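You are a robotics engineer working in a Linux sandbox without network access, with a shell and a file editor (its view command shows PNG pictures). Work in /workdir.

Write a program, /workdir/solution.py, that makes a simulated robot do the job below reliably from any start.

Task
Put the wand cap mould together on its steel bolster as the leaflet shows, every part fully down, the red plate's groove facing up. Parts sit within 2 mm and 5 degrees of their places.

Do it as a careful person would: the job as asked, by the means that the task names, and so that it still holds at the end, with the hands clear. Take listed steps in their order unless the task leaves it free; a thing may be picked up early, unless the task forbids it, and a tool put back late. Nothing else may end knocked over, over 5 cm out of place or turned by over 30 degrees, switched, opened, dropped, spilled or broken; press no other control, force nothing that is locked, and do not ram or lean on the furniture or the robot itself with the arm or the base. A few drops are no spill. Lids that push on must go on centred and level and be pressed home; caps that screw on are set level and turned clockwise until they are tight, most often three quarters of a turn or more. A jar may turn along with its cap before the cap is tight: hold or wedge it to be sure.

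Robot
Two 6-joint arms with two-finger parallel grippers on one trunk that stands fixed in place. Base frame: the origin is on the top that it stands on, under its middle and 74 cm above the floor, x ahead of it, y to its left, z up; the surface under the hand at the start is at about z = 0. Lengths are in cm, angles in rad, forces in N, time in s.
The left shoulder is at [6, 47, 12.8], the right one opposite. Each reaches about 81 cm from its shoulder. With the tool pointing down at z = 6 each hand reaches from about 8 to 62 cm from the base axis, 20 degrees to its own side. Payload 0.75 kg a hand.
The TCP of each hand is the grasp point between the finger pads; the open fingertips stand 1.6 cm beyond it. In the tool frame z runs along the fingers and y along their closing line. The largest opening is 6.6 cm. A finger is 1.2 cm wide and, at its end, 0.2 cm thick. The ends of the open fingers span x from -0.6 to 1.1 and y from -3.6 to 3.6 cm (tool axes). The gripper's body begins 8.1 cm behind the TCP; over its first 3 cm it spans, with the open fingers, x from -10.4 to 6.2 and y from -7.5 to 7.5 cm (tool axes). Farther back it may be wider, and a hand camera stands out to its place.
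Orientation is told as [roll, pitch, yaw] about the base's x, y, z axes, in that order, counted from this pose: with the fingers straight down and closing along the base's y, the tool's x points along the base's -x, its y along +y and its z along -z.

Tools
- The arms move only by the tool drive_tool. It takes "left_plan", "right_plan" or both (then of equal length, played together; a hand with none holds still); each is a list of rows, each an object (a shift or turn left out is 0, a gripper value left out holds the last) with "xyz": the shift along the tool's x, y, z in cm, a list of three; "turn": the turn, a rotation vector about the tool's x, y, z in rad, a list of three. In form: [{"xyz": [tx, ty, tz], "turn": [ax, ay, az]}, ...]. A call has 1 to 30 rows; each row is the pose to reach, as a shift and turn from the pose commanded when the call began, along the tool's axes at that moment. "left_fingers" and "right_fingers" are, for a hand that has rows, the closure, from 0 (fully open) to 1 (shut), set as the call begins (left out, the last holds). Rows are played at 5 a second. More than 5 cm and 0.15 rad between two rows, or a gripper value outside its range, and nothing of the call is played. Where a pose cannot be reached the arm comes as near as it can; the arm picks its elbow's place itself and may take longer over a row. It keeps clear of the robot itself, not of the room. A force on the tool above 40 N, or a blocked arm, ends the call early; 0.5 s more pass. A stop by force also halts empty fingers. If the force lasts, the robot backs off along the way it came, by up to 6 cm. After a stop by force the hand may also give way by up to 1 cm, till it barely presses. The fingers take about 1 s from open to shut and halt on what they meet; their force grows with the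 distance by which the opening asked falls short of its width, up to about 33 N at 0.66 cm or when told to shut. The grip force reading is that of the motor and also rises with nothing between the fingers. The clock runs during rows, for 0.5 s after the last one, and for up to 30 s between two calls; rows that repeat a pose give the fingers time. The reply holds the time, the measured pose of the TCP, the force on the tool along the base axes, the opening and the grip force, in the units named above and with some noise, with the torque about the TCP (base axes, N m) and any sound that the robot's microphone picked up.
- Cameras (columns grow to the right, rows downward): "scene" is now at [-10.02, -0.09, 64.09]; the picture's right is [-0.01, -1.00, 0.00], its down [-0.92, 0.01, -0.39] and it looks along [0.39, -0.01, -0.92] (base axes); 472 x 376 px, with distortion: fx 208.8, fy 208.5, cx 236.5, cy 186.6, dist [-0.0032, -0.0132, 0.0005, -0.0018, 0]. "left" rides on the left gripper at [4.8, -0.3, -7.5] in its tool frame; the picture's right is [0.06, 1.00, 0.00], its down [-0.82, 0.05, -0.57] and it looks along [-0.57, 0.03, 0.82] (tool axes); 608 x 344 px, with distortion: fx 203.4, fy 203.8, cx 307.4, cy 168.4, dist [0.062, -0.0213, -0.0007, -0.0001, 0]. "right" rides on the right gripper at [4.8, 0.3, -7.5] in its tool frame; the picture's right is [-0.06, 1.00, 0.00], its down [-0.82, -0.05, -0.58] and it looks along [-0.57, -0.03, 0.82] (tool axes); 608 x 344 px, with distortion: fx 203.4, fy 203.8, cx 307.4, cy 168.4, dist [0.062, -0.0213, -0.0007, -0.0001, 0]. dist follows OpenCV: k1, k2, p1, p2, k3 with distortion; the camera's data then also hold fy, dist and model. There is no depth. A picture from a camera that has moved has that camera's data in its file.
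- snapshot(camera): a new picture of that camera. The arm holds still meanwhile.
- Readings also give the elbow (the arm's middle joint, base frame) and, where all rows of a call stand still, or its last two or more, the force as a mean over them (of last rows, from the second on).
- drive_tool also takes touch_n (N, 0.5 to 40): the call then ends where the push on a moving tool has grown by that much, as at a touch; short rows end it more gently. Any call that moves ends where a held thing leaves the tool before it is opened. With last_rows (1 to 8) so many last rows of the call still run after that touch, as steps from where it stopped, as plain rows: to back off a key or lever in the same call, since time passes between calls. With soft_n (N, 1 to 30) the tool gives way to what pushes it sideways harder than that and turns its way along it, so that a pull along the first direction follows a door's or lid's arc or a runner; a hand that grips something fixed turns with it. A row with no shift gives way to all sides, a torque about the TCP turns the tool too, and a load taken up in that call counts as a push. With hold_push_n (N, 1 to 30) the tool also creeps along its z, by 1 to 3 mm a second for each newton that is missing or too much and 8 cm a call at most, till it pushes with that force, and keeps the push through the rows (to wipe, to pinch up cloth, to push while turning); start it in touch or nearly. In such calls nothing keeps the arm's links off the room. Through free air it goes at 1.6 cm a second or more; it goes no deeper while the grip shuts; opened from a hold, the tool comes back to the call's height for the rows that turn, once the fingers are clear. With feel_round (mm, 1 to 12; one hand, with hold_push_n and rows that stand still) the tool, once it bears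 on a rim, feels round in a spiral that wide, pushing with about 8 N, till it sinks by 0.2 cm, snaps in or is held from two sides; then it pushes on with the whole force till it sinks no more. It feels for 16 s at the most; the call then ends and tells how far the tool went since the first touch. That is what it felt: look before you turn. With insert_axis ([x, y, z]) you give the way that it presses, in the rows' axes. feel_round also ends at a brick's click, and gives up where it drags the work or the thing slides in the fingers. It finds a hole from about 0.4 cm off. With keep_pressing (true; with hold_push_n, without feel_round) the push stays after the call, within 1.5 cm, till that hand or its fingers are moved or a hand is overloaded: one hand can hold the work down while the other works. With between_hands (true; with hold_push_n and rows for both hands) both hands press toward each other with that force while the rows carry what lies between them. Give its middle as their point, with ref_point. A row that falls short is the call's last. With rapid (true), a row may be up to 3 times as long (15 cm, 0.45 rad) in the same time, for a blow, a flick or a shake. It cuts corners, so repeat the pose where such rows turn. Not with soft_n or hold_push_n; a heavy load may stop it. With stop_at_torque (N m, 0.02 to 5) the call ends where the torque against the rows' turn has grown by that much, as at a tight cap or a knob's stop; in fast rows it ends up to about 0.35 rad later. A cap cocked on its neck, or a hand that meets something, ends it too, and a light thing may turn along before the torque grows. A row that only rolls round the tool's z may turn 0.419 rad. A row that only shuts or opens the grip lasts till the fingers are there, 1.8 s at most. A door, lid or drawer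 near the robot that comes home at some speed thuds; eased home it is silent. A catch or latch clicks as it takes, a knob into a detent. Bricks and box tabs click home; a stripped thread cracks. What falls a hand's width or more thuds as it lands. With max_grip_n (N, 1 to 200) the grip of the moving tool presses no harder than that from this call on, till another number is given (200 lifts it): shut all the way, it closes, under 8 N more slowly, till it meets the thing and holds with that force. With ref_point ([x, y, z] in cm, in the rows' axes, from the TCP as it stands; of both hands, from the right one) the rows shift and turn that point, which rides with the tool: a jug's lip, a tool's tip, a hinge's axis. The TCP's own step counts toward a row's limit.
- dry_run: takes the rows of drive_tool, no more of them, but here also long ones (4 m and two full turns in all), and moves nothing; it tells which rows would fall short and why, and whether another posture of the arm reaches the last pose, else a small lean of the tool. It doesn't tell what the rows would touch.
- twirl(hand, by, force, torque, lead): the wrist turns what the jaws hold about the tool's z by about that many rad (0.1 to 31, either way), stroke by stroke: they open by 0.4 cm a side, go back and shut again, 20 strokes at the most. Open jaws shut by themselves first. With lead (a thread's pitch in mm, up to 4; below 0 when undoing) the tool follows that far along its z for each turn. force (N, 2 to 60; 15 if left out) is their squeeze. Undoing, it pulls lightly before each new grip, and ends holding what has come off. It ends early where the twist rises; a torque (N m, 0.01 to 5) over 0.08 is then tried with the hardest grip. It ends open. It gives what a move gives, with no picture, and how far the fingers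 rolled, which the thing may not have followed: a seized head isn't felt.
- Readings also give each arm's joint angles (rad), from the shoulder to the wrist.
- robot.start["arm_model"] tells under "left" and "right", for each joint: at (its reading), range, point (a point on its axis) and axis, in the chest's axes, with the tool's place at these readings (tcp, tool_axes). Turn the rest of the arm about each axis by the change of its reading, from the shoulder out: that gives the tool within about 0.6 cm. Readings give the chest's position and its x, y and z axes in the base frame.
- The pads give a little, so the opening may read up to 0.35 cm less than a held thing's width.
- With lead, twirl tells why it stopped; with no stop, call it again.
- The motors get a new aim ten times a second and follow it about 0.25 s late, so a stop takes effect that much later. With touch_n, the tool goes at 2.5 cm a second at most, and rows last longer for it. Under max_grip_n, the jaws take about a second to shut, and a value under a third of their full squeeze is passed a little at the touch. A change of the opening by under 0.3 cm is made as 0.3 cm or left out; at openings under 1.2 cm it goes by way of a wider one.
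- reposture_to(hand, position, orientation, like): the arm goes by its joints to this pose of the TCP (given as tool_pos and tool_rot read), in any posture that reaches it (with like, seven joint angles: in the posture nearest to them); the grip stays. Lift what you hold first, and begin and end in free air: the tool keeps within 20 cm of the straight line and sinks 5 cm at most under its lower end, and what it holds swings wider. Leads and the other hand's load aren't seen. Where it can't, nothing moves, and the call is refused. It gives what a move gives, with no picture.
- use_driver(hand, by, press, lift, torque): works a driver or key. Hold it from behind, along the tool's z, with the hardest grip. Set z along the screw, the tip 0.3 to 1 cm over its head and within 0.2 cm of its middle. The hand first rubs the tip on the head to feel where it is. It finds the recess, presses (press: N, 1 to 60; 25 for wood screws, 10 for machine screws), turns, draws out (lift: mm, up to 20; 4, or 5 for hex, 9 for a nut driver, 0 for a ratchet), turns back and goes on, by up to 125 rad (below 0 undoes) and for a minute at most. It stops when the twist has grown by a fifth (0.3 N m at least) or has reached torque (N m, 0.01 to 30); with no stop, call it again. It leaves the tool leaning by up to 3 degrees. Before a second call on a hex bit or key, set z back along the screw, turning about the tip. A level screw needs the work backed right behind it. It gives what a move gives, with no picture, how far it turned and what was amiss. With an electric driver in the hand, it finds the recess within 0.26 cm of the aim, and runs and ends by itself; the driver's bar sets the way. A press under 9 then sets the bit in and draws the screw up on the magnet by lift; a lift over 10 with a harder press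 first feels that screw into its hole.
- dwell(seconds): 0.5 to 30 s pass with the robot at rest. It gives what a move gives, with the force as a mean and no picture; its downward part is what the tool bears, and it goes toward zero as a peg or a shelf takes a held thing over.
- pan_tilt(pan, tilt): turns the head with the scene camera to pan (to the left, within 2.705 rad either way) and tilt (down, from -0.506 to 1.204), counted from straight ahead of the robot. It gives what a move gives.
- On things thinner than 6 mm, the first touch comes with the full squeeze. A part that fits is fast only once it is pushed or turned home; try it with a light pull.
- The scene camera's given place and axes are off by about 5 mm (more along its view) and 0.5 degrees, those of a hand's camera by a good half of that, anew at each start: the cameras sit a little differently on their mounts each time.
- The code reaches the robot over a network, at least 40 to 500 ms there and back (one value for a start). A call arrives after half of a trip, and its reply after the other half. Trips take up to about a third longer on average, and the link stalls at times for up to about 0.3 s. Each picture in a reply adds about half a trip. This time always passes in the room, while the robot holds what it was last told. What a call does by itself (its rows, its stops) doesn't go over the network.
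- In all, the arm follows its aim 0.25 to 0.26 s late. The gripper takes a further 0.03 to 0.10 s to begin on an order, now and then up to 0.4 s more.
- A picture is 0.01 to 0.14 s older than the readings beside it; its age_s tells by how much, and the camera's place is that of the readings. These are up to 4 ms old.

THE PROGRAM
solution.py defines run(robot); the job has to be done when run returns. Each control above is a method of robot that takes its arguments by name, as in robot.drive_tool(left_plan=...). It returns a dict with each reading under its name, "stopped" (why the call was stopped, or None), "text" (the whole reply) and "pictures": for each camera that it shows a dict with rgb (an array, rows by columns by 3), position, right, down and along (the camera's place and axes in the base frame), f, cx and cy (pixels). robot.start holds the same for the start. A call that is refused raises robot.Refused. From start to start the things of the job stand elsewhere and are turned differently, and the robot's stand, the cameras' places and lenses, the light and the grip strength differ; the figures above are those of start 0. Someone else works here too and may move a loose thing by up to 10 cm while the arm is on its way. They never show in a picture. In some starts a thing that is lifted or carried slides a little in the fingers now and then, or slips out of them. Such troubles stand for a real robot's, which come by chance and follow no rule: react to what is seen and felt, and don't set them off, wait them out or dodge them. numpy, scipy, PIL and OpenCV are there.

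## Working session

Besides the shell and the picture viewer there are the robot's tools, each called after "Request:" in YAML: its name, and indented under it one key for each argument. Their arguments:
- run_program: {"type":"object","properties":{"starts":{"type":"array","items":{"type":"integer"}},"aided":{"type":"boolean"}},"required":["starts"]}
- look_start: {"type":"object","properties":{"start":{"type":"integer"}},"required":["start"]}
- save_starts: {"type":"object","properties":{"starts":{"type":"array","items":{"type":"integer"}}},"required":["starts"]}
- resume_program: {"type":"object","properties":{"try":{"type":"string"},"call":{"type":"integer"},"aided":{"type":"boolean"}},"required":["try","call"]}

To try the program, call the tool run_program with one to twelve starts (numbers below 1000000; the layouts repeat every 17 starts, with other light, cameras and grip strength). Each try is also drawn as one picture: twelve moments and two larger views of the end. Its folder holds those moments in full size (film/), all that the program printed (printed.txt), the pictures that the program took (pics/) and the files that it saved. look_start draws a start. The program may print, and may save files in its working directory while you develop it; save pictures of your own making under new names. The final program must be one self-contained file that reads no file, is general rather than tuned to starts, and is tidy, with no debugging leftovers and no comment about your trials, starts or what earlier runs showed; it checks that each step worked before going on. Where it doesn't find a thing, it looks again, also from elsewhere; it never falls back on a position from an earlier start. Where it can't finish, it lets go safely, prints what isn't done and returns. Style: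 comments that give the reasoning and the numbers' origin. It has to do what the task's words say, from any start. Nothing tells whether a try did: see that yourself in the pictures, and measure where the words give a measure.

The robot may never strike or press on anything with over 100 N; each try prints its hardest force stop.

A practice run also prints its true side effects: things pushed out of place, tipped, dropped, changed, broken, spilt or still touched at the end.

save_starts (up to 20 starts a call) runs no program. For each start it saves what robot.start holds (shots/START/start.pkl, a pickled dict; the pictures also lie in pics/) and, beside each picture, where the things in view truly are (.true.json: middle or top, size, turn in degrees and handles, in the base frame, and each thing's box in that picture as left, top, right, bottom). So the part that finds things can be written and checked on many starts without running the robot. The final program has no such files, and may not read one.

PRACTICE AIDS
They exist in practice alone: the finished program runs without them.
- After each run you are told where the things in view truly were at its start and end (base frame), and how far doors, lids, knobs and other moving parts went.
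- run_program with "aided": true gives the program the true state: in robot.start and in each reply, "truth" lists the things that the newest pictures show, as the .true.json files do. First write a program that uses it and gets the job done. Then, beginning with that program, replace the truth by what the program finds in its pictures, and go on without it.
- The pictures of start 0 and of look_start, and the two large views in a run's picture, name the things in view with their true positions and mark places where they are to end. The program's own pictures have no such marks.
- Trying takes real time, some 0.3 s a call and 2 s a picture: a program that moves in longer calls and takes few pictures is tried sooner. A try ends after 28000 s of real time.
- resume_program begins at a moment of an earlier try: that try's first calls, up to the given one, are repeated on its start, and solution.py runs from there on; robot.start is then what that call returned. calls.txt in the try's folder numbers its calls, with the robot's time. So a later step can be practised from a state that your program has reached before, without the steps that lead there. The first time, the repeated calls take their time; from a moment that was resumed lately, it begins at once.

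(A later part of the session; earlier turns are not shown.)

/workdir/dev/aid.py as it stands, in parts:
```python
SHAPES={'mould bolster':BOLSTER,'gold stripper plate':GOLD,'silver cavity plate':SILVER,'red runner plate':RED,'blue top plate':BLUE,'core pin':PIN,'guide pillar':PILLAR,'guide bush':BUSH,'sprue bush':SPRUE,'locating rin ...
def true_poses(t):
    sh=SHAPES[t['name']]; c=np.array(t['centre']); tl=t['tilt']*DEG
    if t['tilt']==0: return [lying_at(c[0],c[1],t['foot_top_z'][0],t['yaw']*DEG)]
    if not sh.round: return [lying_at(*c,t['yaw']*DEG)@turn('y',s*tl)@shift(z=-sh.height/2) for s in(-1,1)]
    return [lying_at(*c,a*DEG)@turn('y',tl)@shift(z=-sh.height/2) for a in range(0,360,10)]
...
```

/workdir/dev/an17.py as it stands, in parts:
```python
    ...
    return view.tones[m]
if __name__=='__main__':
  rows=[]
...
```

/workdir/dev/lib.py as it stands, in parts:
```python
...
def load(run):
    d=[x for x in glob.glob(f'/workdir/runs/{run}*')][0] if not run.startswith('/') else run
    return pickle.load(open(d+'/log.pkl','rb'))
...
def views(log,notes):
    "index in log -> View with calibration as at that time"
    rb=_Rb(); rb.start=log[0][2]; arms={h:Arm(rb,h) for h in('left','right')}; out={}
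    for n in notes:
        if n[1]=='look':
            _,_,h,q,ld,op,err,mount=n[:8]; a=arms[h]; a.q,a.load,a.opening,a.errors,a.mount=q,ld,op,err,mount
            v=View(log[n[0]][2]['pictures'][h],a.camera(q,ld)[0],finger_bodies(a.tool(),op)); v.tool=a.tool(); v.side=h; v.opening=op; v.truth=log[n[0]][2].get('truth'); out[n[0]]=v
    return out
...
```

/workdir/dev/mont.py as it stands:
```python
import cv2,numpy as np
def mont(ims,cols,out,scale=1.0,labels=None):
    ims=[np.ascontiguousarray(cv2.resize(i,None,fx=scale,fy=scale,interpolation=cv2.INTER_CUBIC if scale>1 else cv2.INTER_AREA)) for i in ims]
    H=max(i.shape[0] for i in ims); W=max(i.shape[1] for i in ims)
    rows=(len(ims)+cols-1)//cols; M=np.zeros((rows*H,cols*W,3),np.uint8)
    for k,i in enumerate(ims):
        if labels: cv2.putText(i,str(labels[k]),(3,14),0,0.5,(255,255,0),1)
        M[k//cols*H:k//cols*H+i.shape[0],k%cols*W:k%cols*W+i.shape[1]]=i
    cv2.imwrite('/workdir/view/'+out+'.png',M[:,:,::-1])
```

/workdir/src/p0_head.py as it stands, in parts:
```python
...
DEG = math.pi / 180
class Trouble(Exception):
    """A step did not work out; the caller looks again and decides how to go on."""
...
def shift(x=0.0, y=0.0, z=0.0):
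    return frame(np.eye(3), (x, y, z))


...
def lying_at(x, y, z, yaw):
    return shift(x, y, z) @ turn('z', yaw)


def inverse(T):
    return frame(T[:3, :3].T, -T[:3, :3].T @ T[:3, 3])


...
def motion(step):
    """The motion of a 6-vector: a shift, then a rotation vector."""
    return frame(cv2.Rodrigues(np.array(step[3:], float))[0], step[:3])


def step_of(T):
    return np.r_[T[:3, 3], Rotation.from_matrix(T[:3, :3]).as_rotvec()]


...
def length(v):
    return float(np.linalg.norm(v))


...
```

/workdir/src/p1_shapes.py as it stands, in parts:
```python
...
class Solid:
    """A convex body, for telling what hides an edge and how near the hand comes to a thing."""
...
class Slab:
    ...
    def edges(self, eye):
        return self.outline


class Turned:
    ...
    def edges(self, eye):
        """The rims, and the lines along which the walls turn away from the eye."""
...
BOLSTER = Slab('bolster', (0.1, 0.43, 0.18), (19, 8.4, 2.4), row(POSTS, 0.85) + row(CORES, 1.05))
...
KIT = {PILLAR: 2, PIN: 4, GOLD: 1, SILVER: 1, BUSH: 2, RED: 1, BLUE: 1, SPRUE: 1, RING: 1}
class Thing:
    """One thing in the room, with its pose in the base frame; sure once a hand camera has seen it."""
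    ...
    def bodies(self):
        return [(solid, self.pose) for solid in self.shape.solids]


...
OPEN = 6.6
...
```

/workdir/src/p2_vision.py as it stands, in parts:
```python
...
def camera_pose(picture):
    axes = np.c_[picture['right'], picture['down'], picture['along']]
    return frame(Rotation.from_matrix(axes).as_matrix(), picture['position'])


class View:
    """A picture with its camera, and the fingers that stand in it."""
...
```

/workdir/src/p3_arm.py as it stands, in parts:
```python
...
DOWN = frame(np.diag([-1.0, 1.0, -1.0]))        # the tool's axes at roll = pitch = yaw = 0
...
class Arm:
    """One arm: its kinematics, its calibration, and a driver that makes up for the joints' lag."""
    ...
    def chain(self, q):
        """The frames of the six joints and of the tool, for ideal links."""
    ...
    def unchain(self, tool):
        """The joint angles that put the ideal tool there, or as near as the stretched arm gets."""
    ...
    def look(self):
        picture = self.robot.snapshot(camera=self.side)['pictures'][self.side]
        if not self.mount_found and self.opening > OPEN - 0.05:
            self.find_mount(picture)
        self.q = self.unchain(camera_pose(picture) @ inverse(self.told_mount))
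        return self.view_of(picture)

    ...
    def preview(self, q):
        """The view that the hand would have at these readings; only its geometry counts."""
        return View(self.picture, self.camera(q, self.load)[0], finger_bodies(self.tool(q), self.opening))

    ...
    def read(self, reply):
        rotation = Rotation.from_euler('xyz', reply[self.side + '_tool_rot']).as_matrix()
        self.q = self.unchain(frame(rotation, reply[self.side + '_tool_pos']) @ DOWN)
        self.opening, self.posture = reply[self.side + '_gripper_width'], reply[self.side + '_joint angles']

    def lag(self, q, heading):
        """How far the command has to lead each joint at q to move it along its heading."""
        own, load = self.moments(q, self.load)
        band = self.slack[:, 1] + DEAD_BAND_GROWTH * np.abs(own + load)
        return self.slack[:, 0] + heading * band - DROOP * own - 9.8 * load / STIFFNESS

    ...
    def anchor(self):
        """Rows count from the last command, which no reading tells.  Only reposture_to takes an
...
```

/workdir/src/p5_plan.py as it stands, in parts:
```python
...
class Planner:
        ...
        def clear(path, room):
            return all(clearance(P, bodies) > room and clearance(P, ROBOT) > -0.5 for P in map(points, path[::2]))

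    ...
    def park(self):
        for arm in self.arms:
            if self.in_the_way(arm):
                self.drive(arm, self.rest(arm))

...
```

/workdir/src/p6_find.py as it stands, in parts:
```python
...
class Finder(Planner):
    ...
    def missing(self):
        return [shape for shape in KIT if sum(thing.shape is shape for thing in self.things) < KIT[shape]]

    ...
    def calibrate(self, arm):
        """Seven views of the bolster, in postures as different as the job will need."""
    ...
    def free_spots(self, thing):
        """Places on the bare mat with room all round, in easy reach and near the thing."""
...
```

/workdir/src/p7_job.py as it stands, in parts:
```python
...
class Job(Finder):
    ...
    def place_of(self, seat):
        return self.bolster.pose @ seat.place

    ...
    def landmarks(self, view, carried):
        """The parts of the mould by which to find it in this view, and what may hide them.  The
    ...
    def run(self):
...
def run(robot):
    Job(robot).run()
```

```bash
cd /workdir && cat src/p6_find.py; cat dev/mock.py dev/rec.py dev/show.py dev/build.py dev/ed.py
```

```text
# ----------------------------------------------------------------------------------------------
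# Finding things
# ----------------------------------------------------------------------------------------------

MAT = np.array(list(itertools.product(np.arange(0, 57, 2.0), np.arange(-56, 57, 2.0), [1.8])))
SIGHT = 36          # farther off than this, a part is under 12 pixels wide in a hand camera
# The leaflet leans back on a stand, facing the robot; its origin is the middle of its lower edge.
LEAFLET_LEAN = shift(z=0.8) @ turn('x', 59 * DEG) @ shift(y=14.85)
LEAFLET_STAND = Solid([(x, y, z) for x in (-21, 21) for y, z in ((0, 0), (19.2, 0), (19.2, 26.5), (11.6, 26.5))])


def nearness(point, radius):
    return np.exp(-0.5 * ((MAT[:, :2] - point[:2]) ** 2).sum(1) / radius ** 2)


def is_level(pose):
    return tilt_of(pose) < 1e-4


def loose_fit(shape, pose, play):
    """The stiffness for a part that rests about there, give or take play cm along the table."""
    about = inverse(pose) @ shift(*moved(pose, (0, 0, shape.height / 2)))
    if shape is RING or not shape.round:        # these may lean on something
        return spread([play, play, 0.3, 0.06, 0.06, 0.05], about)
    return spread([play, play, 0.12, 0.006, 0.006, 0.15], about)


class Finder(Planner):
    def __init__(self, robot):
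        super().__init__(robot)
        self.robot = robot
        self.calibration = Calibration(self.arms)
        self.bolster, self.overview = None, None
        self.last_seen = None       # where a part was before it went missing

    def slabs(self):
        held = [arm.held for arm in self.arms]
        return [thing for thing in self.things if not thing.shape.round and thing not in held]

    def missing(self):
        return [shape for shape in KIT if sum(thing.shape is shape for thing in self.things) < KIT[shape]]

    def lose(self, thing):
        self.things.remove(thing)
        self.calibration.forget(thing)
        self.last_seen = thing.middle()

    def survey(self):
        for arm in self.arms:
            arm.anchor()
        self.scan_table([LEAFLET, RACK, BOLSTER, RED, GOLD, BLUE, SILVER, BOARD], [0.8])
        self.bolster = next((thing for thing in self.things if thing.shape is BOLSTER), None)
        if self.bolster is None or not self.screens:
            raise Trouble('the bolster and the leaflet were not both found')
        for arm in self.arms[::-1]:
            self.calibrate(arm)
        self.find_missing()

    # The big things

    def scan_table(self, shapes, heights):
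        """Finds big things with the scene camera, to about 2 cm; plates at about these heights.
        What it does not find, it looks for again with the head turned."""
        self.park()
        for pan in (0, 0.4, -0.4):
            if not shapes:
                break
            self.robot.pan_tilt(pan=pan, tilt=1.166)
            picture = self.robot.snapshot(camera='scene')['pictures']['scene']
            note('scene')
            self.overview = View(picture, camera_pose(picture))
            shapes = [shape for shape in shapes if not self.scan_for(self.overview, shape, heights)]

    def scan_for(self, view, shape, heights):
        likeness = view.likeness(shape.tone)
        # What is known is not looked at again; the board shows only between the plates on it.
        known = [body for thing in self.slabs() if thing.shape is not BOARD for body in thing.bodies()]
        likeness[view.silhouette(known + self.screens)] = 0.5 * (shape is BOARD)
        attitudes = [LEAFLET_LEAN] if shape is LEAFLET else [shift(z=z) for z in (heights if shape.mass else [0])]
        yaws = np.arange(-120, -59, 2) if shape is LEAFLET else np.arange(-180, 180 if shape is RACK else 0, 3)
        score, pose = max((scan(view, shape, likeness, attitude, yaws * DEG) for attitude in attitudes), key=lambda found: found[0])
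        note('scan', shape.name, score, pose)
        if score < 0.8:         # true matches score from 0.95 to 1.6
            return False
        pose = fit([view], shape, pose, spread([1, 1, 0.01, 0.001, 0.001, 0.05]), (), (2, 1.5, 1.5)).pose
        if shape is LEAFLET:
            self.screens = [(LEAFLET_STAND, pose @ inverse(LEAFLET_LEAN))]
        else:
            self.things.append(Thing(shape, lying_at(*pose[:2, 3], pose[2, 3] * bool(shape.mass), yaw_of(pose)), sure=False))
        return True

    def sight(self, arm):
        """Takes a picture, measures the slabs in it, and calibrates the arm by those that lie level."""
        view = arm.look()
        for thing in sorted(self.slabs(), key=lambda t: t is not self.bolster):
            shape, others, count = thing.shape, self.bodies(thing), self.calibration.count(arm)
            stands_firm = shape in (BOLSTER, RACK) or thing.sure and is_level(thing.pose) and shape is not BOARD
            if not stands_firm and (count < 4 or thing.sure) or length((view.pose - thing.pose)[:3, 3]) > SIGHT:
                continue
            if len(view.edges(shape, thing.pose, others)) < 0.4 * len(shape.outline):
                continue
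            # The first sighting may be 45 px off, by 6 degrees and 1 cm of the readings.
            rough = count < 3 or not thing.sure
            leans = (0,) if stands_firm else (-7, 0, 7)
            variants = [lying_at(0, 0, z, yaw * DEG) @ turn('y', lean * DEG)
                        for z in (-1, 0, 1) for yaw in (-4, 0, 4) for lean in leans] if rough else [np.eye(4)]
            found = search(view, shape, thing.pose, spread([2, 2, 2, 0.1, 0.1, 0.1]), others, 45 if count < 2 else 22 if rough else 14, variants)
            note('fit', 'cal', shape.name, found.pose, found.support, step_of(inverse(thing.pose) @ found.pose))
            if found.support > (0.7 if shape is BOARD else 0.85) and found.count > 70:
                thing.sure = True
                if stands_firm:
                    self.calibration.add(arm, view, thing, found)
                    self.calibration.solve()
                    view = arm.view_of(view.picture)
                else:
                    thing.pose = self.settled(found.pose)
        for thing in self.slabs():
            for x, y in view.pixels(moved(thing.pose, view.edges(thing.shape, thing.pose, self.bodies(thing))[:, :3])):
                cv2.circle(view.explained, (round(x), round(y)), 2, 1, -1)
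        return view

    @staticmethod
    def settled(pose):
        """A slab that seems to lie about level on the mat or on the board's rails does so exactly."""
        for z in (0, RAIL_TOP):
            if tilt_of(pose) < 2.5 * DEG and abs(pose[2, 3] - z) < 0.5:
                return lying_at(*pose[:2, 3], z, yaw_of(pose))
        return pose

    def calibrate(self, arm):
        """Seven views of the bolster, in postures as different as the job will need."""
        for (x, y, z), yaw, lean in [((-3, -3, 16), 0, -10), ((0, 0, 14), -45, -25), ((0, 0, 13), -80, -25), ((0, -5, 12), -75, -18),
                                     ((-5, -4, 14), 30, 0), ((-3, -10, 14), 80, 0), ((-9, -8, 15), 0, 5)]:
            tool = tool_at(self.bolster.pose[0, 3] + x, self.bolster.pose[1, 3] + y * arm.mirror, z, yaw * arm.mirror * DEG, lean * DEG)
            q = arm.angles_for(tool)
            if leeway(q) > 0.03 and self.room(arm, q, OPEN) > 3:
                self.travel(arm, tool)
                self.sight(arm)
        if self.calibration.count(arm) < 4:
            raise Trouble(f'the {arm.side} camera does not make out the bolster')

    # The small parts

    def sweep(self, worth):
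        """Yields views of the mat.  worth tells for each point of MAT how much a look at it is
        worth; it fades with each view that shows the point, so a second look comes from elsewhere."""
        stands, shown, bodies = [], [], self.bodies() + self.screens + ROBOT
        for arm, x, y, yaw in itertools.product(self.arms, (12, 21, 30, 39, 48), range(-54, 4, 8), (-90, -45, 0, 45, 90, 135)):
            tool = tool_at(x, y * arm.mirror, 17, yaw * arm.mirror * DEG, -22 * DEG)
            q = arm.angles_for(tool)
            if leeway(q) > 0.05 and q[2] > 0.8 and self.room(arm, q, OPEN) > 3:
                view = arm.preview(q)
                near = np.linalg.norm(MAT - view.pose[:3, 3], axis=1) < SIGHT - 3
                corners = MAT[near, None] + np.array([(-1, -1, 0), (1, -1, 4), (1, 1, 0), (-1, 1, 4)])
                near[near] = view.visible(corners.reshape(-1, 3), ()).reshape(-1, 4).all(1)
                near[near] = view.visible(MAT[near] + (0, 0, 1.5), bodies) if near.any() else False
                stands.append((arm, tool))
                shown.append(near)
        shown = np.array(shown, float)
        while (gains := shown @ worth).max() > 3:
            ways = np.array([length((arm.tool() - tool)[:3, 3]) + 10 * length((arm.tool() - tool)[:3, 0]) for arm, tool in stands])
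            busy = np.array([any(self.in_the_way(other) for other in self.arms if other is not arm) for arm, tool in stands])
            best = np.argmax(gains / (40 + ways + 120 * busy))
            arm, tool = stands[best]
            seen, shown[best] = shown[best] > 0, 0
            try:
                self.travel(arm, tool)
            except NoWay:
                continue
            worth[seen] *= 0.12
            yield self.sight(arm)

    def floor(self, shape, foot, upright):
        """The height on which a part stands whose lowest point is over foot."""
        top = 0.0
        for thing in self.slabs():
            x, y, _ = moved(inverse(thing.pose), foot)
            if thing.shape is RACK and upright and shape.radius < 1.1 and any(math.hypot(x - u, y - v) < 1.6 for u, v in POCKETS):
                return POCKET_FLOOR
            for solid in thing.shape.solids:
                if solid.distance(np.array([x, y, solid.middle[2]])) < 0:
                    top = max(top, moved(thing.pose, (x, y, solid.corners[:, 2].max()))[2])
        return top

    def resting(self, view, pixel, shape, attitude, foot):
        """The pose of a part that rests in this attitude with its middle at the pixel."""
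        middle, floor = moved(attitude, (0, 0, shape.height / 2))[2], RAIL_TOP
        for _ in range(2):
            floor = self.floor(shape, view.ground(pixel, floor + middle)[0] + foot, is_level(attitude))
        return shift(*view.ground(pixel, floor + middle)[0, :2], floor) @ attitude

    def guesses(self, view):
        """The missing parts that the view may show: at each knot of edges that has a part's tone,
        the best pose for each way in which the part can rest."""
        knots = view.knots()
        points = view.ground(knots, 1.5)
        known = view.silhouette([body for thing in self.things if thing.shape.round for body in thing.bodies()] + self.screens + ROBOT)
        knots = knots[(np.linalg.norm(points - view.pose[:3, 3], axis=1) < SIGHT) & ~known[knots[:, 1], knots[:, 0]]
                      & (np.abs(points[:, :2] - (28, 0)) < (34, 60)).all(1)]
        found = []
        for shape in (shape for shape in self.missing() if shape.round):
            like = cv2.dilate(cv2.blur(view.likeness(shape.tone), (3, 3)), np.ones((21, 21)))
            for knot, attitudes in itertools.product(knots[like[knots[:, 1], knots[:, 0]] > 0.25], shape.rests):
                best = 0.24, None, None
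                place = self.resting(view, knot, shape, *attitudes[0]) @ inverse(attitudes[0][0])
                for attitude in attitudes:
                    edges = view.edges(shape, place @ attitude[0], ())[::2]
                    if len(edges) > 12:
                        score, offset = view.best_shift(*view.trace(edges, place @ attitude[0]), 14)
                        best = max(best, (score, attitude, offset), key=lambda option: option[0])
                if best[1] is not None:
                    pose = self.resting(view, knot + best[2], shape, *best[1])
                    found.append((shape, search(view, shape, pose, loose_fit(shape, pose, 1), (), 3).pose))
        return found

    def merit(self, shape, pose, views, *but):
        """How well the views show such a part there, and the widest angle between those that have
        it in sight.  A true part gets about 1; holes, hoses and their plugs stay under 0.7."""
        racks = [thing for thing in self.things if thing.shape is RACK]     # its pockets show what stands in them
        others, total, ways = self.bodies(*but, *racks) + self.screens + ROBOT, np.zeros((2, 4)), []
        for view in views:
            if length((view.pose - pose)[:3, 3]) < SIGHT + 2:
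                share = view.agreement(shape, pose, others)
                total += share
                if share[1].sum() > 15:
                    ways.append(unit((view.pose - pose)[:3, 3]))
        parallax = math.acos(min([a @ b for a, b in itertools.combinations(ways, 2)] + [1]))
        return (total[0] / (total[1] + 4)).mean() / shape.plain, parallax

    def choose(self, guesses, album, worth, least_parallax):
        """Takes the best guesses that views from different sides bear out, asks for another view
        where one is lacking, and returns the guesses that are worth keeping."""
        rated = [(*self.merit(shape, pose, album), shape, pose) for shape, pose in guesses if shape in self.missing()]
        kept, claimed = [], []
        # Of rivals for one place the best one rules, and standing is likelier than lying.
        for merit, parallax, shape, pose in sorted(rated, key=lambda guess: 0.15 * math.sin(tilt_of(guess[3])) - guess[0]):
            thing, axis = Thing(shape, pose), moved(pose, np.outer((0.2, 0.5, 0.8), (0, 0, shape.height)))
            known = [body for other in self.things if other.shape.round for body in other.bodies()]
            if merit < 0.55 or shape not in self.missing() or clearance(axis, known) < 0.3:
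                continue
            note('guess', shape.name, pose, merit, parallax)
            kept.append((shape, pose))
            if merit > 0.7 and clearance(axis, claimed) > 0.3:
                claimed += thing.bodies()
                if parallax < least_parallax:
                    np.maximum(worth, 8 * nearness(thing.middle(), 1.5), out=worth)
                elif merit > 0.78:
                    self.things.append(thing)
        return kept

    def find_missing(self):
        """Sweeps the mat with the hand cameras till every part of the kit is known and measured,
        beginning where one went missing."""
        worth = np.ones(len(MAT)) + (0 if self.last_seen is None else 30 * nearness(self.last_seen, 7))
        plates = [shape for shape in self.missing() if not shape.round]
        if plates:
            self.scan_table(plates, [0.8, 3.5, 6.5])
        album, guesses = [], []
        for view in self.sweep(worth):
            album = album[-24:] + [view]
            guesses = self.choose(guesses + self.guesses(view), album, worth, 25 * DEG)
            doubtful = [thing for thing in self.things if thing.shape in KIT and not thing.sure]
            if not doubtful and not any(shape.round for shape in self.missing()):
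                return
            for thing in doubtful:
                np.maximum(worth, 0.5 * nearness(thing.middle(), 5), out=worth)
        self.choose(guesses, album, worth, 0)

    def free_spots(self, thing):
        """Places on the bare mat with room all round, in easy reach and near the thing."""
        bodies, spots = self.bodies(thing) + self.screens + ROBOT, []
        bare = cv2.erode(self.overview.likeness((0, 0, 0)), np.ones((11, 11)))       # free of hoses too
        for x, y in itertools.product(np.arange(13, 42, 2.0), np.arange(-48, 49, 2.0)):
            points = moved(shift(x, y), thing.shape.skin[::3])
            room = clearance(points, bodies)
            if room > 2 and self.overview.sample(bare, self.overview.pixels(points * (1, 1, 0))[None]).min() > 0.2:
                spots.append((0.03 * length(thing.pose[:2, 3] - (x, y)) - room + 0.1 * max(0, 19 - x), x, y))
        chosen = []
        for cost, x, y in sorted(spots):
            if all(math.hypot(x - u, y - v) > 5 for u, v in chosen):
                chosen.append((x, y))
        return chosen[:8]

    # Close looks

    def relocate(self, arm, thing):
        """Finds the thing again from close by; someone may have moved it meanwhile."""
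        view, shape, poses = arm.look(), thing.shape, [thing.pose]
        variants = [np.eye(4)] if shape is not RING else [
            turn(axis, angle * DEG) for axis, angle in (('x', 0), ('x', -8), ('x', 8), ('y', -8), ('y', 8))]
        # From afar its two ends may have been mixed up.
        if abs(thing.pose[2, 2]) < 0.5 or shape is SPRUE:
            other_way = turn('z' if abs(thing.pose[2, 2]) < 0.5 else 'x', math.pi)
            poses.append(shift(*thing.middle()) @ other_way @ shift(*-thing.middle()) @ thing.pose)
        fits = [search(view, shape, pose, loose_fit(shape, pose, 0.6), self.bodies(thing), 14, variants) for pose in poses]
        found = fits[-1] if fits[-1].support > fits[0].support + 0.15 else fits[0]
        merit = self.merit(shape, found.pose, [view], thing)[0] if shape.round else found.support
        note('fit', 'pre', shape.name, found.pose, found.support, step_of(inverse(thing.pose) @ found.pose), merit)
        if merit < 0.55:        # from so near, a part scores over 0.7 and an empty place under 0.3
            self.lose(thing)
            raise Trouble(f'the {shape.name} is not where it was')
        self.calibration.forget(thing)
        thing.pose = found.pose
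        return view

    def see_grip(self, arm, view):
        """How the held thing sits in the fingers.  It seldom slides or swings there, so that is
        believed only if the picture matches it much better."""
        shape = arm.held.shape
        if not arm.holds():
            raise Trouble(f'the {shape.name} has slipped out of the fingers')
        pinch, expected, others = inverse(arm.grip) @ shift(*PINCH), arm.tool() @ arm.grip, self.bodies()
        found = search(view, shape, expected, spread([0.15, 0.04, 0.15, 0.01, 0.06 if shape is RING else 0.02, 0.01], pinch), others, 5)
        if found.support < 0.7:
            swings = [pinch @ shift(z=z) @ turn('y', angle * DEG) @ inverse(pinch) for angle in range(-24, 25, 6) for z in (-0.5, 0, 0.5)]
            slid = search(view, shape, expected, spread([0.5, 0.04, 0.5, 0.01, 0.25, 0.01], pinch), others, 12, swings)
            note('fit', 'slid', shape.name, slid.pose, slid.support, step_of(inverse(expected @ pinch) @ slid.pose @ pinch))
            found = slid if slid.support > max(0.6, found.support + 0.2) else found
        note('fit', 'grip', shape.name, found.pose, found.support, step_of(inverse(expected @ pinch) @ found.pose @ pinch))
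        return inverse(arm.tool()) @ found.pose
# kinematic mock without pictures: checks the logic and the planner on all layouts
exec(open('/workdir/dev/lib.py').read())
import json,traceback
exec(open('/workdir/dev/aid.py').read().split('def aided_survey')[0])
class Mock:
    class Refused(Exception): pass
    def __init__(s,k):
        s.start=pickle.load(open(f'/workdir/shots/{k}/start.pkl','rb')); s.state=dict(s.start); s.t=0; s.n=0; s.pics=0; s.cmd={}; s.truth={}
        for f in glob.glob(f'/workdir/shots/{k}/pics/*.true.json'):
            for t in json.load(open(f))['things']: s.truth[(t['name'],tuple(t['centre']))]=t
    def dry_run(s,**a): return {}
    def drive_tool(s,**a):
        h='left' if 'left_plan' in a else 'right'; arm=s.arms[h]; rows=a[h+'_plan']; assert 1<=len(rows)<=30
        T0=s.cmd.setdefault(h,arm.chain(arm.aim)[-1]); last=T0
        for r in rows:
            T=T0@motion(np.r_[r['xyz'],r['turn']]); d=step_of(inverse(last)@T); assert length(d[:3])<5 and length(d[3:])<0.15,d; last=T
        s.cmd[h]=T; aim=arm.unchain(T); q=aim.copy()
        for _ in range(4): q=aim-arm.lag(q,arm.heading)
        R=arm.chain(q)[-1]; s.state[h+'_tool_pos']=R[:3,3]; s.state[h+'_tool_rot']=Rotation.from_matrix((R@DOWN)[:3,:3]).as_euler('xyz')
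        if h+'_fingers' in a:
            w=(1-a[h+'_fingers'])*OPEN
            s.state[h+'_gripper_width']=w if w>0 else s.width-0.11
        s.t+=0.2*len(rows)+0.9; s.n+=1
        return dict(s.state)
class MJob(Job):
    def sight(s,arm): s.robot.pics+=1
    def relocate(s,arm,thing,*a,**k): s.robot.width=thing.shape.width; s.robot.pics+=1
    def see_grip(s,arm,view): pass
    def see_mould(s,arm,view): return s.bolster.pose
    def inspect(s,arm,seat):
        top = moved(s.place_of(seat), (0, 0, seat.shape.height))
        s.travel(arm, next(s.vantages(arm, top, 14 if seat.shape.round else 17, 35 * DEG))); seat.thing.pose=s.place_of(seat)
    def survey(s):
        for arm in s.arms: s.drive(arm,s.rest(arm))
        for t in s.robot.truth.values():
            if t['name'] in SHAPES: P=true_poses(t); s.things.append(Thing(SHAPES[t['name']],P[np.random.randint(len(P))]))
            if t['name']=='mould leaflet': s.screens=[(Solid([(x,y,z) for x in(-21,21) for y,z in((-9.6,0),(9.6,0),(9.6,26.5),(2,26.5))]),lying_at(*t['centre'][:2],0,t['yaw']*DEG))]
        s.bolster=[t for t in s.things if t.shape is BOLSTER][0]
        for arm in s.arms[::-1]: s.calibrate(arm)
Arm.look=lambda s:setattr(s.robot,'pics',s.robot.pics+1)
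Arm.find_mount=lambda s,p:None
plans=[]
def note(*a):
    if a[0]=='plan':
        T=a[3]@a[4]; plans.append(f"{a[1].split()[0][:3]}{a[1].split()[1][:2]}:{a[2][0]}{math.degrees(math.asin(-T[2,0]))*-1:.0f}")
for k in map(int,sys.argv[1:]):
    np.random.seed(k); t0=time.process_time(); r=Mock(k); j=MJob(r); r.arms={a.side:a for a in j.arms}; plans.clear()
    try: j.run(); res='ok'
    except Trouble as e: res='TROUBLE '+str(e)
    except Exception: res=traceback.format_exc()[-700:]
    print(k,res,'t=%.0f calls=%d pics=%d cpu=%.0f'%(r.t,r.n,r.pics,time.process_time()-t0),' '.join(plans),flush=True)


# ---- development harness (not part of the final program) ----
import pickle as _pk, time as _tm, traceback as _tb
class _Rec:
    def __init__(s, r):
        s._r = r; s.start = r.start; s.Refused = r.Refused; s.log = [('start', None, r.start)]
    def __getattr__(s, k):
        f = getattr(s._r, k)
        def g(**a):
            try:
                out = f(**a)
            except s.Refused as e:
                s.log.append((k, a, {'refused': str(e)})); raise
            s.log.append((k, a, out)); return out
        return g
_notes = []
_rec = None
def note(*a):
    _notes.append((len(_rec.log) - 1 if _rec else -1,) + a)
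_run = run
def run(robot):
    global _rec
    _rec = _Rec(robot); t = _tm.time()
    try:
        _run(_rec)
    except Exception:
        print(_tb.format_exc()[-900:])
    finally:
        _pk.dump((_rec.log, _notes), open('log.pkl', 'wb')); print('real %.0f s, cpu %.0f s' % (_tm.time() - t, _tm.process_time()))
# python dev/show.py RUN [from to] : prints notes ; python dev/show.py RUN pics i j k : overlays
exec(open('/workdir/dev/lib.py').read())
log,notes=load(sys.argv[1]); args=sys.argv[2:]
def fmt(x):
    if isinstance(x,np.ndarray):
        if x.shape==(4,4): return '@'+str(x[:3,3].round(2))+'t%.0f'%(tilt_of(x)/DEG)
        if x.shape==(6,): return str(np.r_[x[:3],x[3:]/DEG].round(2))
        return str(x.round(2))
    if isinstance(x,(float,np.floating)): return '%.2f'%x
    return str(x)
if args and args[0] in('pics','full'):
    V=views(log,notes); ims=[]; lab=[]
    for i in map(int,args[1:]):
        i=max(k for k in V if k<=i); v=V[i]; k=2 if args[0]=='full' else 3; im=canvas(v,k); c=None
        for n in notes:
            if n[1]=='fit' and i<=n[0]<min([j for j in V if j>i],default=1e9):
                sh=SH[n[3]]; e=v.edges(sh,n[4],[]); dots(im,v,moved(n[4],e[:,:3]),(255,0,0),k,1 if k==3 else 0)
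                if c is None or n[2]!='mould': c=v.pixels(moved(n[4],(0,0,sh.height/2)))*k
        ims.append(im if args[0]=='full' else crop(im,c if c is not None else (912,560),520,420)); lab.append(str(i))
    mont(ims,1 if args[0]=='full' and len(ims)<2 else 2 if args[0]=='full' else 3,'a',1 if args[0]!='full' or len(ims)<2 else 0.66,lab)
else:
    a,b=(int(args[0]),int(args[1])) if len(args)>1 else (0,1e9)
    skip=set(('look','follow')+tuple(x[1:] for x in args[2:] if x[0]=='-'))
    for n in notes:
        if a<=n[0]<=b and n[1] not in skip and not(n[1]=='fit' and n[2] in skip): print(' '.join(fmt(x) for x in n))
    for i,(k,ar,r) in enumerate(log):
        if a<=i<=b and (r.get('stopped') or 'refused' in r or any('short' in x or 'out of reach' in x for x in r)): print(i,k,{x:r[x] for x in r if x in('stopped','refused') or 'short' in x or 'reach' in x})
import sys,glob,re
mode=sys.argv[1]
parts=[open(f).read() for f in sorted(glob.glob('/workdir/src/p*.py'))]
s=''.join(parts)
if mode=='final':
    s=re.sub(r'^ *note\(.*\)\n','',s,flags=re.M)
else:
    for f in sys.argv[2:]: s+='\n\n'+open('/workdir/dev/'+f+'.py').read()
    s+=open('/workdir/dev/rec.py').read()
open('/workdir/solution.py','w').write(s.rstrip()+'\n'); compile(s,'solution.py','exec'); print(s.count('\n'),'lines')
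def edit(p,*pairs):
    s=open(p).read()
    for a,b in pairs:
        if isinstance(a,tuple):
            i=s.index(a[0]); j=s.index(a[1],i) if a[1] else len(s); s=s[:i]+b+s[j:]
        else:
            assert s.count(a)==1,(p,a,s.count(a)); s=s.replace(a,b)
    open(p,'w').write(s)
```

```bash
cd /workdir && cat dev/lib.py dev/aid.py dev/tr.py
```

```text
import glob,pickle,sys,os,time
sys.path.insert(0,'/workdir/dev')
for _f in sorted(glob.glob('/workdir/src/p*.py')): exec(compile(open(_f).read(),_f,'exec'))
from mont import mont
np.set_printoptions(linewidth=200,suppress=True,precision=3)
def note(*a): pass
def canvas(v,k=2): return cv2.resize(v.rgb,None,fx=k,fy=k,interpolation=cv2.INTER_CUBIC)
def dots(im,v,P,col=(255,0,0),k=2,r=0):
    for x,y in (v.pixels(P)+0.5)*k-0.5:
        if 0<=x<im.shape[1]-1 and 0<=y<im.shape[0]-1:
            if r: cv2.circle(im,(int(round(x)),int(round(y))),r,col,-1)
            else: im[int(round(y)),int(round(x))]=col
    return im
def crop(im,c,w,h=None):
    h=h or w; x,y=int(c[0]),int(c[1]); p=np.pad(im,((h,h),(w,w),(0,0))); x=np.clip(x,0,im.shape[1]); y=np.clip(y,0,im.shape[0])
    return p[y+h-h//2:y+h+h//2,x+w-w//2:x+w+w//2].copy()
def toolof(r,h): return frame(Rotation.from_euler('xyz',r[h+'_tool_rot']).as_matrix()@np.diag([-1,1,-1]),r[h+'_tool_pos'])
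def load(run):
    d=[x for x in glob.glob(f'/workdir/runs/{run}*')][0] if not run.startswith('/') else run
    return pickle.load(open(d+'/log.pkl','rb'))
class _Rb: pass
def views(log,notes):
    "index in log -> View with calibration as at that time"
    rb=_Rb(); rb.start=log[0][2]; arms={h:Arm(rb,h) for h in('left','right')}; out={}
    for n in notes:
        if n[1]=='look':
            _,_,h,q,ld,op,err,mount=n[:8]; a=arms[h]; a.q,a.load,a.opening,a.errors,a.mount=q,ld,op,err,mount
            v=View(log[n[0]][2]['pictures'][h],a.camera(q,ld)[0],finger_bodies(a.tool(),op)); v.tool=a.tool(); v.side=h; v.opening=op; v.truth=log[n[0]][2].get('truth'); out[n[0]]=v
    return out
SH={s.name:s for s in(BOLSTER,GOLD,SILVER,RED,BLUE,RACK,BOARD,PIN,PILLAR,BUSH,SPRUE,RING)}
def scene_of(log,notes):
    i=[n[0] for n in notes if n[1]=='scene'][0]; p=log[i][2]['pictures']['scene']; return View(p,camera_pose(p))
def truth_of(log,upto=10**9):
    tr={}
    for k,a,r in log[:upto]:
        for t in r.get('truth') or (): tr.setdefault((t['name'],tuple(t['centre'])),t)
    return list(tr.values())
def scatter(sets,xr,yr,title,W=360,H=300):
    im=np.full((H,W,3),255,np.uint8)
    for t in np.linspace(0,1,6):
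        cv2.line(im,(int(t*(W-1)),0),(int(t*(W-1)),H),(225,225,225)); cv2.line(im,(0,int((1-t)*(H-1))),(W,int((1-t)*(H-1))),(225,225,225))
        cv2.putText(im,'%.2g'%(xr[0]+t*(xr[1]-xr[0])),(int(t*(W-30)),H-3),0,0.33,(0,120,0)); cv2.putText(im,'%.2g'%(yr[0]+t*(yr[1]-yr[0])),(0,int((1-t)*(H-22))+10),0,0.33,(0,120,0))
    for xs,ys,col in sets:
        for x,y in zip(xs,ys): cv2.circle(im,(int((x-xr[0])/(xr[1]-xr[0])*W),int((1-(y-yr[0])/(yr[1]-yr[0]))*H)),2,col,-1)
    cv2.putText(im,title,(60,12),0,0.45,(0,0,0)); cv2.rectangle(im,(0,0),(W-1,H-1),(0,0,0)); return im
SHAPES={'mould bolster':BOLSTER,'gold stripper plate':GOLD,'silver cavity plate':SILVER,'red runner plate':RED,'blue top plate':BLUE,'core pin':PIN,'guide pillar':PILLAR,'guide bush':BUSH,'sprue bush':SPRUE,'locating ring':RING,'plate board':BOARD,'core rack':RACK}
def true_poses(t):
    sh=SHAPES[t['name']]; c=np.array(t['centre']); tl=t['tilt']*DEG
    if t['tilt']==0: return [lying_at(c[0],c[1],t['foot_top_z'][0],t['yaw']*DEG)]
    if not sh.round: return [lying_at(*c,t['yaw']*DEG)@turn('y',s*tl)@shift(z=-sh.height/2) for s in(-1,1)]
    return [lying_at(*c,a*DEG)@turn('y',tl)@shift(z=-sh.height/2) for a in range(0,360,10)]
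def aided_survey(self):
    for arm in self.arms: arm.anchor(); self.drive(arm,self.rest(arm))
    r=self.robot.snapshot(camera='scene'); note('scene'); seen={}
    def merge(tr):
        for t in tr or (): seen.setdefault((t['name'],tuple(t['centre'])),dict(t))
    merge(r['truth']); merge(self.robot.start['truth'])
    def build():
        for k,t in seen.items():
            if t['name'] in SHAPES and 'thing' not in t:
                t['thing']=Thing(SHAPES[t['name']],true_poses(t)[0]); self.things.append(t['thing'])
    self.screens=[(block((-21,21),(-1,1),(0,26)),lying_at(42,2,0,-88*DEG))][:0]
    build(); self.bolster=[t for t in self.things if t.shape is BOLSTER][0]; B0=self.bolster.pose
    lf=[t for t in seen.values() if t['name']=='mould leaflet'] or [{'centre':[48,0],'yaw':-90}]
    self.screens=[(Solid([(x,y,z) for x in(-21,21) for y,z in((-9.6,0),(9.6,0),(9.6,26.5),(2,26.5))]),lying_at(*lf[0]['centre'][:2],0,lf[0]['yaw']*DEG))]
    for arm in self.arms[::-1]: self.calibrate(arm)
    note('sweep')
    for v in self.sweep(np.ones(len(MAT)),0.0,8): pass
    for k,a,r in _rec.log: merge(r.get('truth'))
    build(); D=self.bolster.pose@inverse(B0); note('gauge',D)
    for k,t in seen.items():
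        if t['name']=='mould leaflet': self.screens=[(Solid([(x,y,z) for x in(-21,21) for y,z in((-9.6,0),(9.6,0),(9.6,26.5),(2,26.5))]),lying_at(*t['centre'][:2],0,t['yaw']*DEG))]
        if 'thing' in t and t['thing'] not in self.calibration.marks: t['thing'].pose=D@t['thing'].pose
    for k,t in seen.items():
        if 'thing' in t and t['tilt']:
            th=t['thing']; p=D[:3,:3]@t['centre']+D[:3,3]; arm=self.arms[int(p[1]>3)]
            self.travel(arm,next(self.vantages(arm,p,16 if th.shape.round else 22,25*DEG))); v=arm.look()
            f=max((fit([v],th.shape,D@P,spread([.2,.2,.15,.05,.05,.05]),[]) for P in true_poses(t)),key=lambda f:f.support); th.pose=f.pose; note('fit','tilted',th.shape.name,f.pose,f.support)
Job.survey=aided_survey
exec(open('/workdir/dev/lib.py').read())
log,notes=load(sys.argv[1])
for i in map(int,sys.argv[2:]):
    i=max(k for k in range(min(i,len(log)-1)+1) if log[k][2].get('truth'))
    print(i,'; '.join('%s %s y%s t%s'%(t['name'][:12],t['centre'],t.get('yaw'),t.get('tilt')) for t in log[i][2]['truth']))
```

```bash
cd /workdir && cat > dev/mock.py <<'EOF'
# kinematic mock without pictures: checks the logic and the planner on all layouts
exec(open('/workdir/dev/lib.py').read())
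import json,traceback
exec(open('/workdir/dev/aid.py').read().split('def aided_survey')[0])
class Mock:
    class Refused(Exception): pass
    def __init__(s,k):
        s.start=pickle.load(open(f'/workdir/shots/{k}/start.pkl','rb')); s.state=dict(s.start); s.state['stopped']=None; s.t=0; s.n=0; s.pics=0; s.cmd={}; s.truth={}
        for f in glob.glob(f'/workdir/shots/{k}/pics/*.true.json'):
            for t in json.load(open(f))['things']: s.truth[(t['name'],tuple(t['centre']))]=t
    def dry_run(s,**a): return {}
    def pan_tilt(s,**a): return dict(s.state)
    def reposture_to(s,hand,**a): s.cmd.pop(hand,None); return dict(s.state)
    def drive_tool(s,**a):
        h='left' if 'left_plan' in a else 'right'; arm=s.arms[h]; rows=a[h+'_plan']; assert 1<=len(rows)<=30
        T0=s.cmd.setdefault(h,arm.chain(arm.aim)[-1]); last=T0
        for r in rows:
            T=T0@motion(np.r_[r['xyz'],r['turn']]); d=step_of(inverse(last)@T); assert length(d[:3])<5 and length(d[3:])<0.15,d; last=T
        s.cmd[h]=T; aim=arm.unchain(T); q=aim.copy()
        for _ in range(4): q=aim-arm.lag(q,arm.heading)
        R=arm.chain(q)[-1]; s.state[h+'_tool_pos']=R[:3,3]; s.state[h+'_tool_rot']=Rotation.from_matrix((R@DOWN)[:3,:3]).as_euler('xyz')
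        if h+'_fingers' in a:
            w=(1-a[h+'_fingers'])*OPEN
            s.state[h+'_gripper_width']=w if w>0 else s.width-0.11
        s.t+=0.2*len(rows)+0.9; s.n+=1
        return dict(s.state)
shows_groove=lambda v,p:True
class MJob(Job):
    def sight(s,arm): s.robot.pics+=1
    def relocate(s,arm,thing): s.robot.width=thing.shape.width; return arm.look()
    def see_grip(s,arm,view): return arm.grip
    def see_mould(s,view,carried=()):
        stack,others=s.landmarks(view,list(carried)); s.robot.counts.append(len(view.edges(stack,s.bolster.pose,others)))
        return s.bolster.pose
    def see_seat(s,views,seat,thing):
        n=len(views[-1].edges(seat.shape,s.place_of(seat),[(a,shift(z=-0.2)@b) for a,b in s.bodies(thing)])); s.robot.counts.append(f'[{n}]'); return np.eye(4)
    def find_missing(s): raise Trouble('mock: missing '+str([x.name for x in s.missing()]))
    def survey(s):
        for arm in s.arms: arm.anchor()
        s.park()
        p=s.robot.start['pictures']['scene']; s.overview=View(p,camera_pose(p))
        for t in s.robot.truth.values():
            if t['name'] in SHAPES: P=true_poses(t); s.things.append(Thing(SHAPES[t['name']],P[np.random.randint(len(P))]))
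            if t['name']=='mould leaflet': s.screens=[(Solid([(x,y,z) for x in(-21,21) for y,z in((-9.6,0),(9.6,0),(9.6,26.5),(2,26.5))]),lying_at(*t['centre'][:2],0,t['yaw']*DEG))]
        for sh in s.missing():      # things that the first pictures do not show
            for _ in range(KIT[sh]-sum(t.shape is sh for t in s.things)):
                t=Thing(sh,shift(25,0)); x,y=s.free_spots(t)[0]; t.pose=shift(x,y); s.things.append(t)
        s.bolster=[t for t in s.things if t.shape is BOLSTER][0]
        for arm in s.arms[::-1]:
            try: s.calibrate(arm)
            except Trouble: pass
def _look(s):
    s.robot.pics+=1; return s.preview(s.q)
Arm.look=_look
def _fm(s,p): s.mount_found=True
Arm.find_mount=_fm
plans=[]
def note(*a):
    if a[0]=='plan':
        T=a[3]@a[4]; plans.append(f"{a[1].split()[0][:3]}{a[1].split()[1][:2]}:{a[2][0]}{math.degrees(math.asin(-T[2,0]))*-1:.0f}")
if __name__=='__main__':
  for k in map(int,sys.argv[1:]):
    np.random.seed(k); t0=time.process_time(); r=Mock(k); r.counts=[]; j=MJob(r); r.arms={a.side:a for a in j.arms}; plans.clear()
    try: j.run(); res='ok'
    except Exception: res=traceback.format_exc()[-700:]
    print(k,res,'t=%.0f calls=%d pics=%d cpu=%.0f'%(r.t,r.n,r.pics,time.process_time()-t0),' '.join(plans),'\n   ',*r.counts,flush=True)
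EOF
export OMP_NUM_THREADS=1; (python dev/mock.py 0 2 4 6 8 10 12 14 16 > /tmp/m1.txt 2>&1 &) ; timeout 560 python dev/mock.py 1 3 5 7 9 11 13 15 > /tmp/m2.txt 2>&1; sleep 15; cat /tmp/m1.txt /tmp/m2.txt
```

```text
The mould is assembled.
0 ok t=1047 calls=474 pics=96 cpu=61 guipi:r35 guipi:r12 corpi:r27 corpi:r20 corpi:r12 corpi:r12 golpl:l12 silpl:r20 guibu:l12 guibu:r12 redpl:l12 blupl:l12 sprbu:r20 locri:r-16 
    108 120 211 [60] 63 164 200 [63] 76 127 159 [110] 108 93 132 [110] 81 69 109 [110] 87 59 131 [112] 78 94 [82] 143 46 [179] 222 144 270 298 [22] 166 147 165 244 [22] 159 45 [104] 127 44 [143] 73 95 109 [65] 73 57 94 [89]
The mould is assembled.
2 ok t=1026 calls=463 pics=96 cpu=60 guipi:r27 guipi:r12 corpi:r12 corpi:r12 corpi:r12 corpi:r12 golpl:l12 silpl:l12 guibu:l12 guibu:r12 redpl:l12 blupl:l12 sprbu:r12 locri:r-8 
    123 144 225 [63] 104 119 211 [60] 110 133 164 [110] 96 90 139 [110] 94 72 107 [110] 82 61 130 [112] 103 97 [84] 152 45 [182] 226 148 308 297 [22] 144 290 239 296 [21] 152 45 [107] 141 81 [133] 80 91 117 [66] 81 67 95 [86]
The mould is assembled.
4 ok t=1021 calls=468 pics=95 cpu=56 guipi:r12 guipi:r12 corpi:r12 corpi:r12 corpi:r12 corpi:r27 golpl:l12 silpl:r4 guibu:r12 guibu:r12 redpl:l12 blupl:l12 sprbu:r12 locri:r12 
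    93 149 232 [62] 142 89 213 [60] 128 113 159 [110] 100 90 133 [111] 94 72 110 [110] 90 67 118 [113] 78 118 [111] 160 63 [220] 186 213 388 292 [21] 192 146 306 297 [22] 154 62 [123] 102 43 [171] 70 116 113 [65] 71 104 94 [90]
The mould is assembled.
6 ok t=1055 calls=471 pics=96 cpu=67 guipi:r27 guipi:r12 corpi:r20 corpi:r12 corpi:r12 corpi:r12 golpl:l12 silpl:l12 guibu:l12 guibu:r12 redpl:l12 blupl:l12 sprbu:r20 locri:r-4 
    135 111 230 [59] 182 89 212 [60] 114 125 162 [110] 95 92 133 [110] 76 70 97 [110] 80 59 132 [112] 104 149 [130] 122 47 [143] 145 159 388 297 [22] 162 266 290 297 [22] 155 47 [88] 145 44 [168] 85 105 113 [65] 100 66 96 [89]
The mould is assembled.
8 ok t=1036 calls=471 pics=96 cpu=48 guipi:r27 guipi:r12 corpi:r20 corpi:r12 corpi:r20 corpi:r27 golpl:l12 silpl:l12 guibu:r27 guibu:r12 redpl:l12 blupl:l12 sprbu:r12 locri:r17 
    122 141 245 [59] 81 180 215 [61] 104 127 161 [110] 106 89 142 [109] 87 73 108 [110] 84 67 131 [112] 94 95 [81] 147 45 [179] 143 180 392 272 [21] 159 146 165 296 [22] 150 45 [106] 127 44 [146] 76 82 113 [66] 76 57 95 [88]
The mould is assembled.
10 ok t=1055 calls=474 pics=96 cpu=58 guipi:r35 guipi:r12 corpi:l12 corpi:r20 corpi:r12 corpi:r12 golpl:l12 silpl:l12 guibu:r35 guibu:r12 redpl:l12 blupl:l12 sprbu:r20 locri:r-16 
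    109 90 211 [60] 128 127 201 [63] 97 133 166 [110] 108 92 138 [110] 75 69 109 [110] 80 59 131 [112] 94 95 [82] 148 45 [179] 146 135 392 269 [22] 166 145 165 244 [22] 150 45 [104] 130 44 [143] 113 101 64 [63] 84 57 102 [88]
The mould is assembled.
12 ok t=1066 calls=491 pics=99 cpu=63 guipi:r12 guipi:r12 corpi:r12 corpi:r12 corpi:r12 corpi:r-45 corpi:r12 golpl:l12 silpl:l18 guibu:r12 guibu:r12 redpl:l12 blupl:l12 sprbu:r12 locri:r-8 
    122 149 231 [62] 141 90 211 [60] 105 112 159 [110] 96 89 132 [111] 87 71 110 [110] 89 95 117 [110] 95 95 [83] 149 46 [181] 185 212 388 291 [21] 187 144 274 296 [22] 161 45 [105] 130 44 [144] 88 106 109 [65] 63 67 92 [90]
The mould is assembled.
1 ok t=1071 calls=473 pics=96 cpu=46 guipi:r27 guipi:r12 corpi:l12 corpi:r12 corpi:r12 corpi:r12 golpl:l12 silpl:l12 guibu:r27 guibu:r12 redpl:l12 blupl:l12 sprbu:r12 locri:r-16 
    135 111 239 [60] 131 166 188 [62] 97 127 169 [110] 95 92 138 [110] 85 70 153 [112] 80 59 117 [110] 105 111 [99] 122 63 [193] 159 182 392 293 [22] 166 147 165 228 [22] 174 44 [113] 146 43 [161] 77 92 105 [65] 91 56 118 [89]
The mould is assembled.
3 ok t=1062 calls=478 pics=96 cpu=53 guipi:r27 guipi:r12 corpi:r20 corpi:r12 corpi:r12 corpi:r4 golpl:l12 silpl:l12 guibu:r35 guibu:r12 redpl:l12 blupl:l12 sprbu:r12 locri:r-16 
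    151 129 213 [60] 135 155 211 [60] 124 126 156 [110] 98 90 139 [110] 93 71 108 [112] 61 76 113 [111] 96 143 [130] 150 48 [139] 140 152 392 275 [21] 166 194 227 233 [22] 157 47 [87] 132 43 [165] 76 88 116 [65] 71 46 107 [89]
The mould is assembled.
5 ok t=1040 calls=467 pics=96 cpu=57 guipi:r27 guipi:r12 corpi:r12 corpi:r12 corpi:r12 corpi:r12 golpl:l12 silpl:l12 guibu:r27 guibu:r12 redpl:l12 blupl:l12 sprbu:r27 locri:r3 
    122 143 224 [62] 64 179 206 [61] 107 126 150 [110] 107 89 140 [110] 86 70 103 [110] 80 59 120 [110] 104 110 [95] 122 45 [186] 142 182 392 292 [21] 167 148 165 259 [21] 154 45 [111] 146 44 [157] 96 102 122 [65] 84 57 98 [86]
The mould is assembled.
7 ok t=1017 calls=466 pics=96 cpu=56 guipi:r20 guipi:r12 corpi:r12 corpi:r20 corpi:r12 corpi:r12 golpl:l20 silpl:l20 guibu:r20 guibu:r12 redpl:l20 blupl:l20 sprbu:r12 locri:r2 
    74 146 232 [62] 142 90 213 [61] 100 130 159 [110] 96 95 141 [110] 87 71 109 [110] 89 96 120 [110] 102 96 [83] 143 45 [182] 216 121 269 132 [22] 223 143 274 297 [22] 173 45 [106] 124 44 [145] 103 115 167 [63] 80 67 95 [89]
The mould is assembled.
9 ok t=1003 calls=460 pics=94 cpu=45 guipi:r20 guipi:r12 corpi:r12 corpi:r12 corpi:r12 corpi:r12 golpl:l12 silpl:l6 guibu:r20 guibu:r12 redpl:l12 blupl:l12 sprbu:r12 locri:r17 
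    138 146 243 [59] 181 107 217 [61] 109 133 161 [110] 97 88 140 [110] 87 70 106 [110] 87 60 131 [112] 104 119 [116] 120 63 [210] 169 219 392 255 [21] 197 218 271 298 [21] 148 60 [128] 144 59 [176] 101 83 108 [65] 62 63 111 [87]
The mould is assembled.
11 ok t=1112 calls=517 pics=99 cpu=61 guipi:r12 guipi:r12 corpi:r12 corpi:r15 corpi:r-44 corpi:r12 corpi:r12 corpi:r12 golpl:l27 silpl:l27 guibu:r12 guibu:r12 redpl:l27 blupl:l27 sprbu:r12 locri:r26 
    174 90 225 [62] 170 88 211 [61] 116 113 167 [110] 99 96 104 [110] 87 82 127 [110] 90 96 121 [110] 95 107 [93] 162 63 [209] 139 215 387 285 [22] 192 144 270 298 [21] 150 44 [108] 130 58 [175] 87 91 107 [65] 64 67 95 [87]
The mould is assembled.
13 ok t=1032 calls=472 pics=93 cpu=61 guipi:l27 guipi:r12 corpi:l12 corpi:l12 corpi:r44 corpi:r20 golpl:l12 silpl:l12 guibu:r44 guibu:r20 redpl:l12 blupl:l12 sprbu:r20 locri:r-26 
    97 108 234 [60] 136 165 203 [59] 132 110 164 [110] 97 95 143 [110] 103 120 115 [111] 87 60 134 [105] 95 120 [117] 150 77 [218] 119 111 392 288 [22] 187 222 228 264 [21] 162 78 [133] 130 78 [184] 92 95 99 [62] 89 34 158 [88]
The mould is assembled.
15 ok t=1073 calls=479 pics=96 cpu=75 guipi:r27 guipi:r12 corpi:r20 corpi:r12 corpi:r20 corpi:r12 golpl:l12 silpl:l5 guibu:l20 guibu:r12 redpl:l12 blupl:l12 sprbu:r12 locri:r-16 
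    122 142 214 [60] 64 181 198 [64] 107 127 157 [110] 98 88 137 [110] 87 72 142 [112] 80 59 133 [112] 95 94 [80] 150 47 [143] 211 119 274 296 [22] 208 218 243 298 [22] 157 47 [88] 143 44 [167] 76 82 111 [65] 59 53 93 [89]
```

```bash
cd /workdir && sleep 60; tail -6 /tmp/m1.txt; python dev/build.py dev
```

```text
The mould is assembled.
14 ok t=1070 calls=476 pics=96 cpu=55 guipi:r27 guipi:r12 corpi:r20 corpi:l12 corpi:r12 corpi:r12 golpl:l12 silpl:l12 guibu:r35 guibu:r12 redpl:l12 blupl:l12 sprbu:r12 locri:r-27 
    123 144 208 [60] 100 183 205 [62] 107 127 162 [110] 100 96 119 [111] 87 72 108 [110] 82 61 131 [112] 103 96 [84] 150 45 [182] 122 135 392 294 [22] 168 149 169 296 [22] 153 45 [107] 142 44 [147] 102 95 67 [63] 81 58 98 [88]
The mould is assembled.
16 ok t=1119 calls=503 pics=99 cpu=56 guipi:r27 guipi:r12 corpi:l12 corpi:r12 corpi:r12 corpi:r-45 corpi:r12 golpl:l12 silpl:l20 guibu:r20 guibu:r12 redpl:l12 blupl:l12 sprbu:r12 locri:r-16 
    125 142 214 [60] 181 89 211 [60] 99 130 166 [110] 98 88 133 [111] 85 71 111 [110] 80 59 132 [112] 95 95 [82] 131 46 [179] 168 217 392 271 [22] 166 146 165 242 [22] 150 45 [104] 129 82 [145] 101 94 168 [63] 84 56 93 [90]
1930 lines
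```

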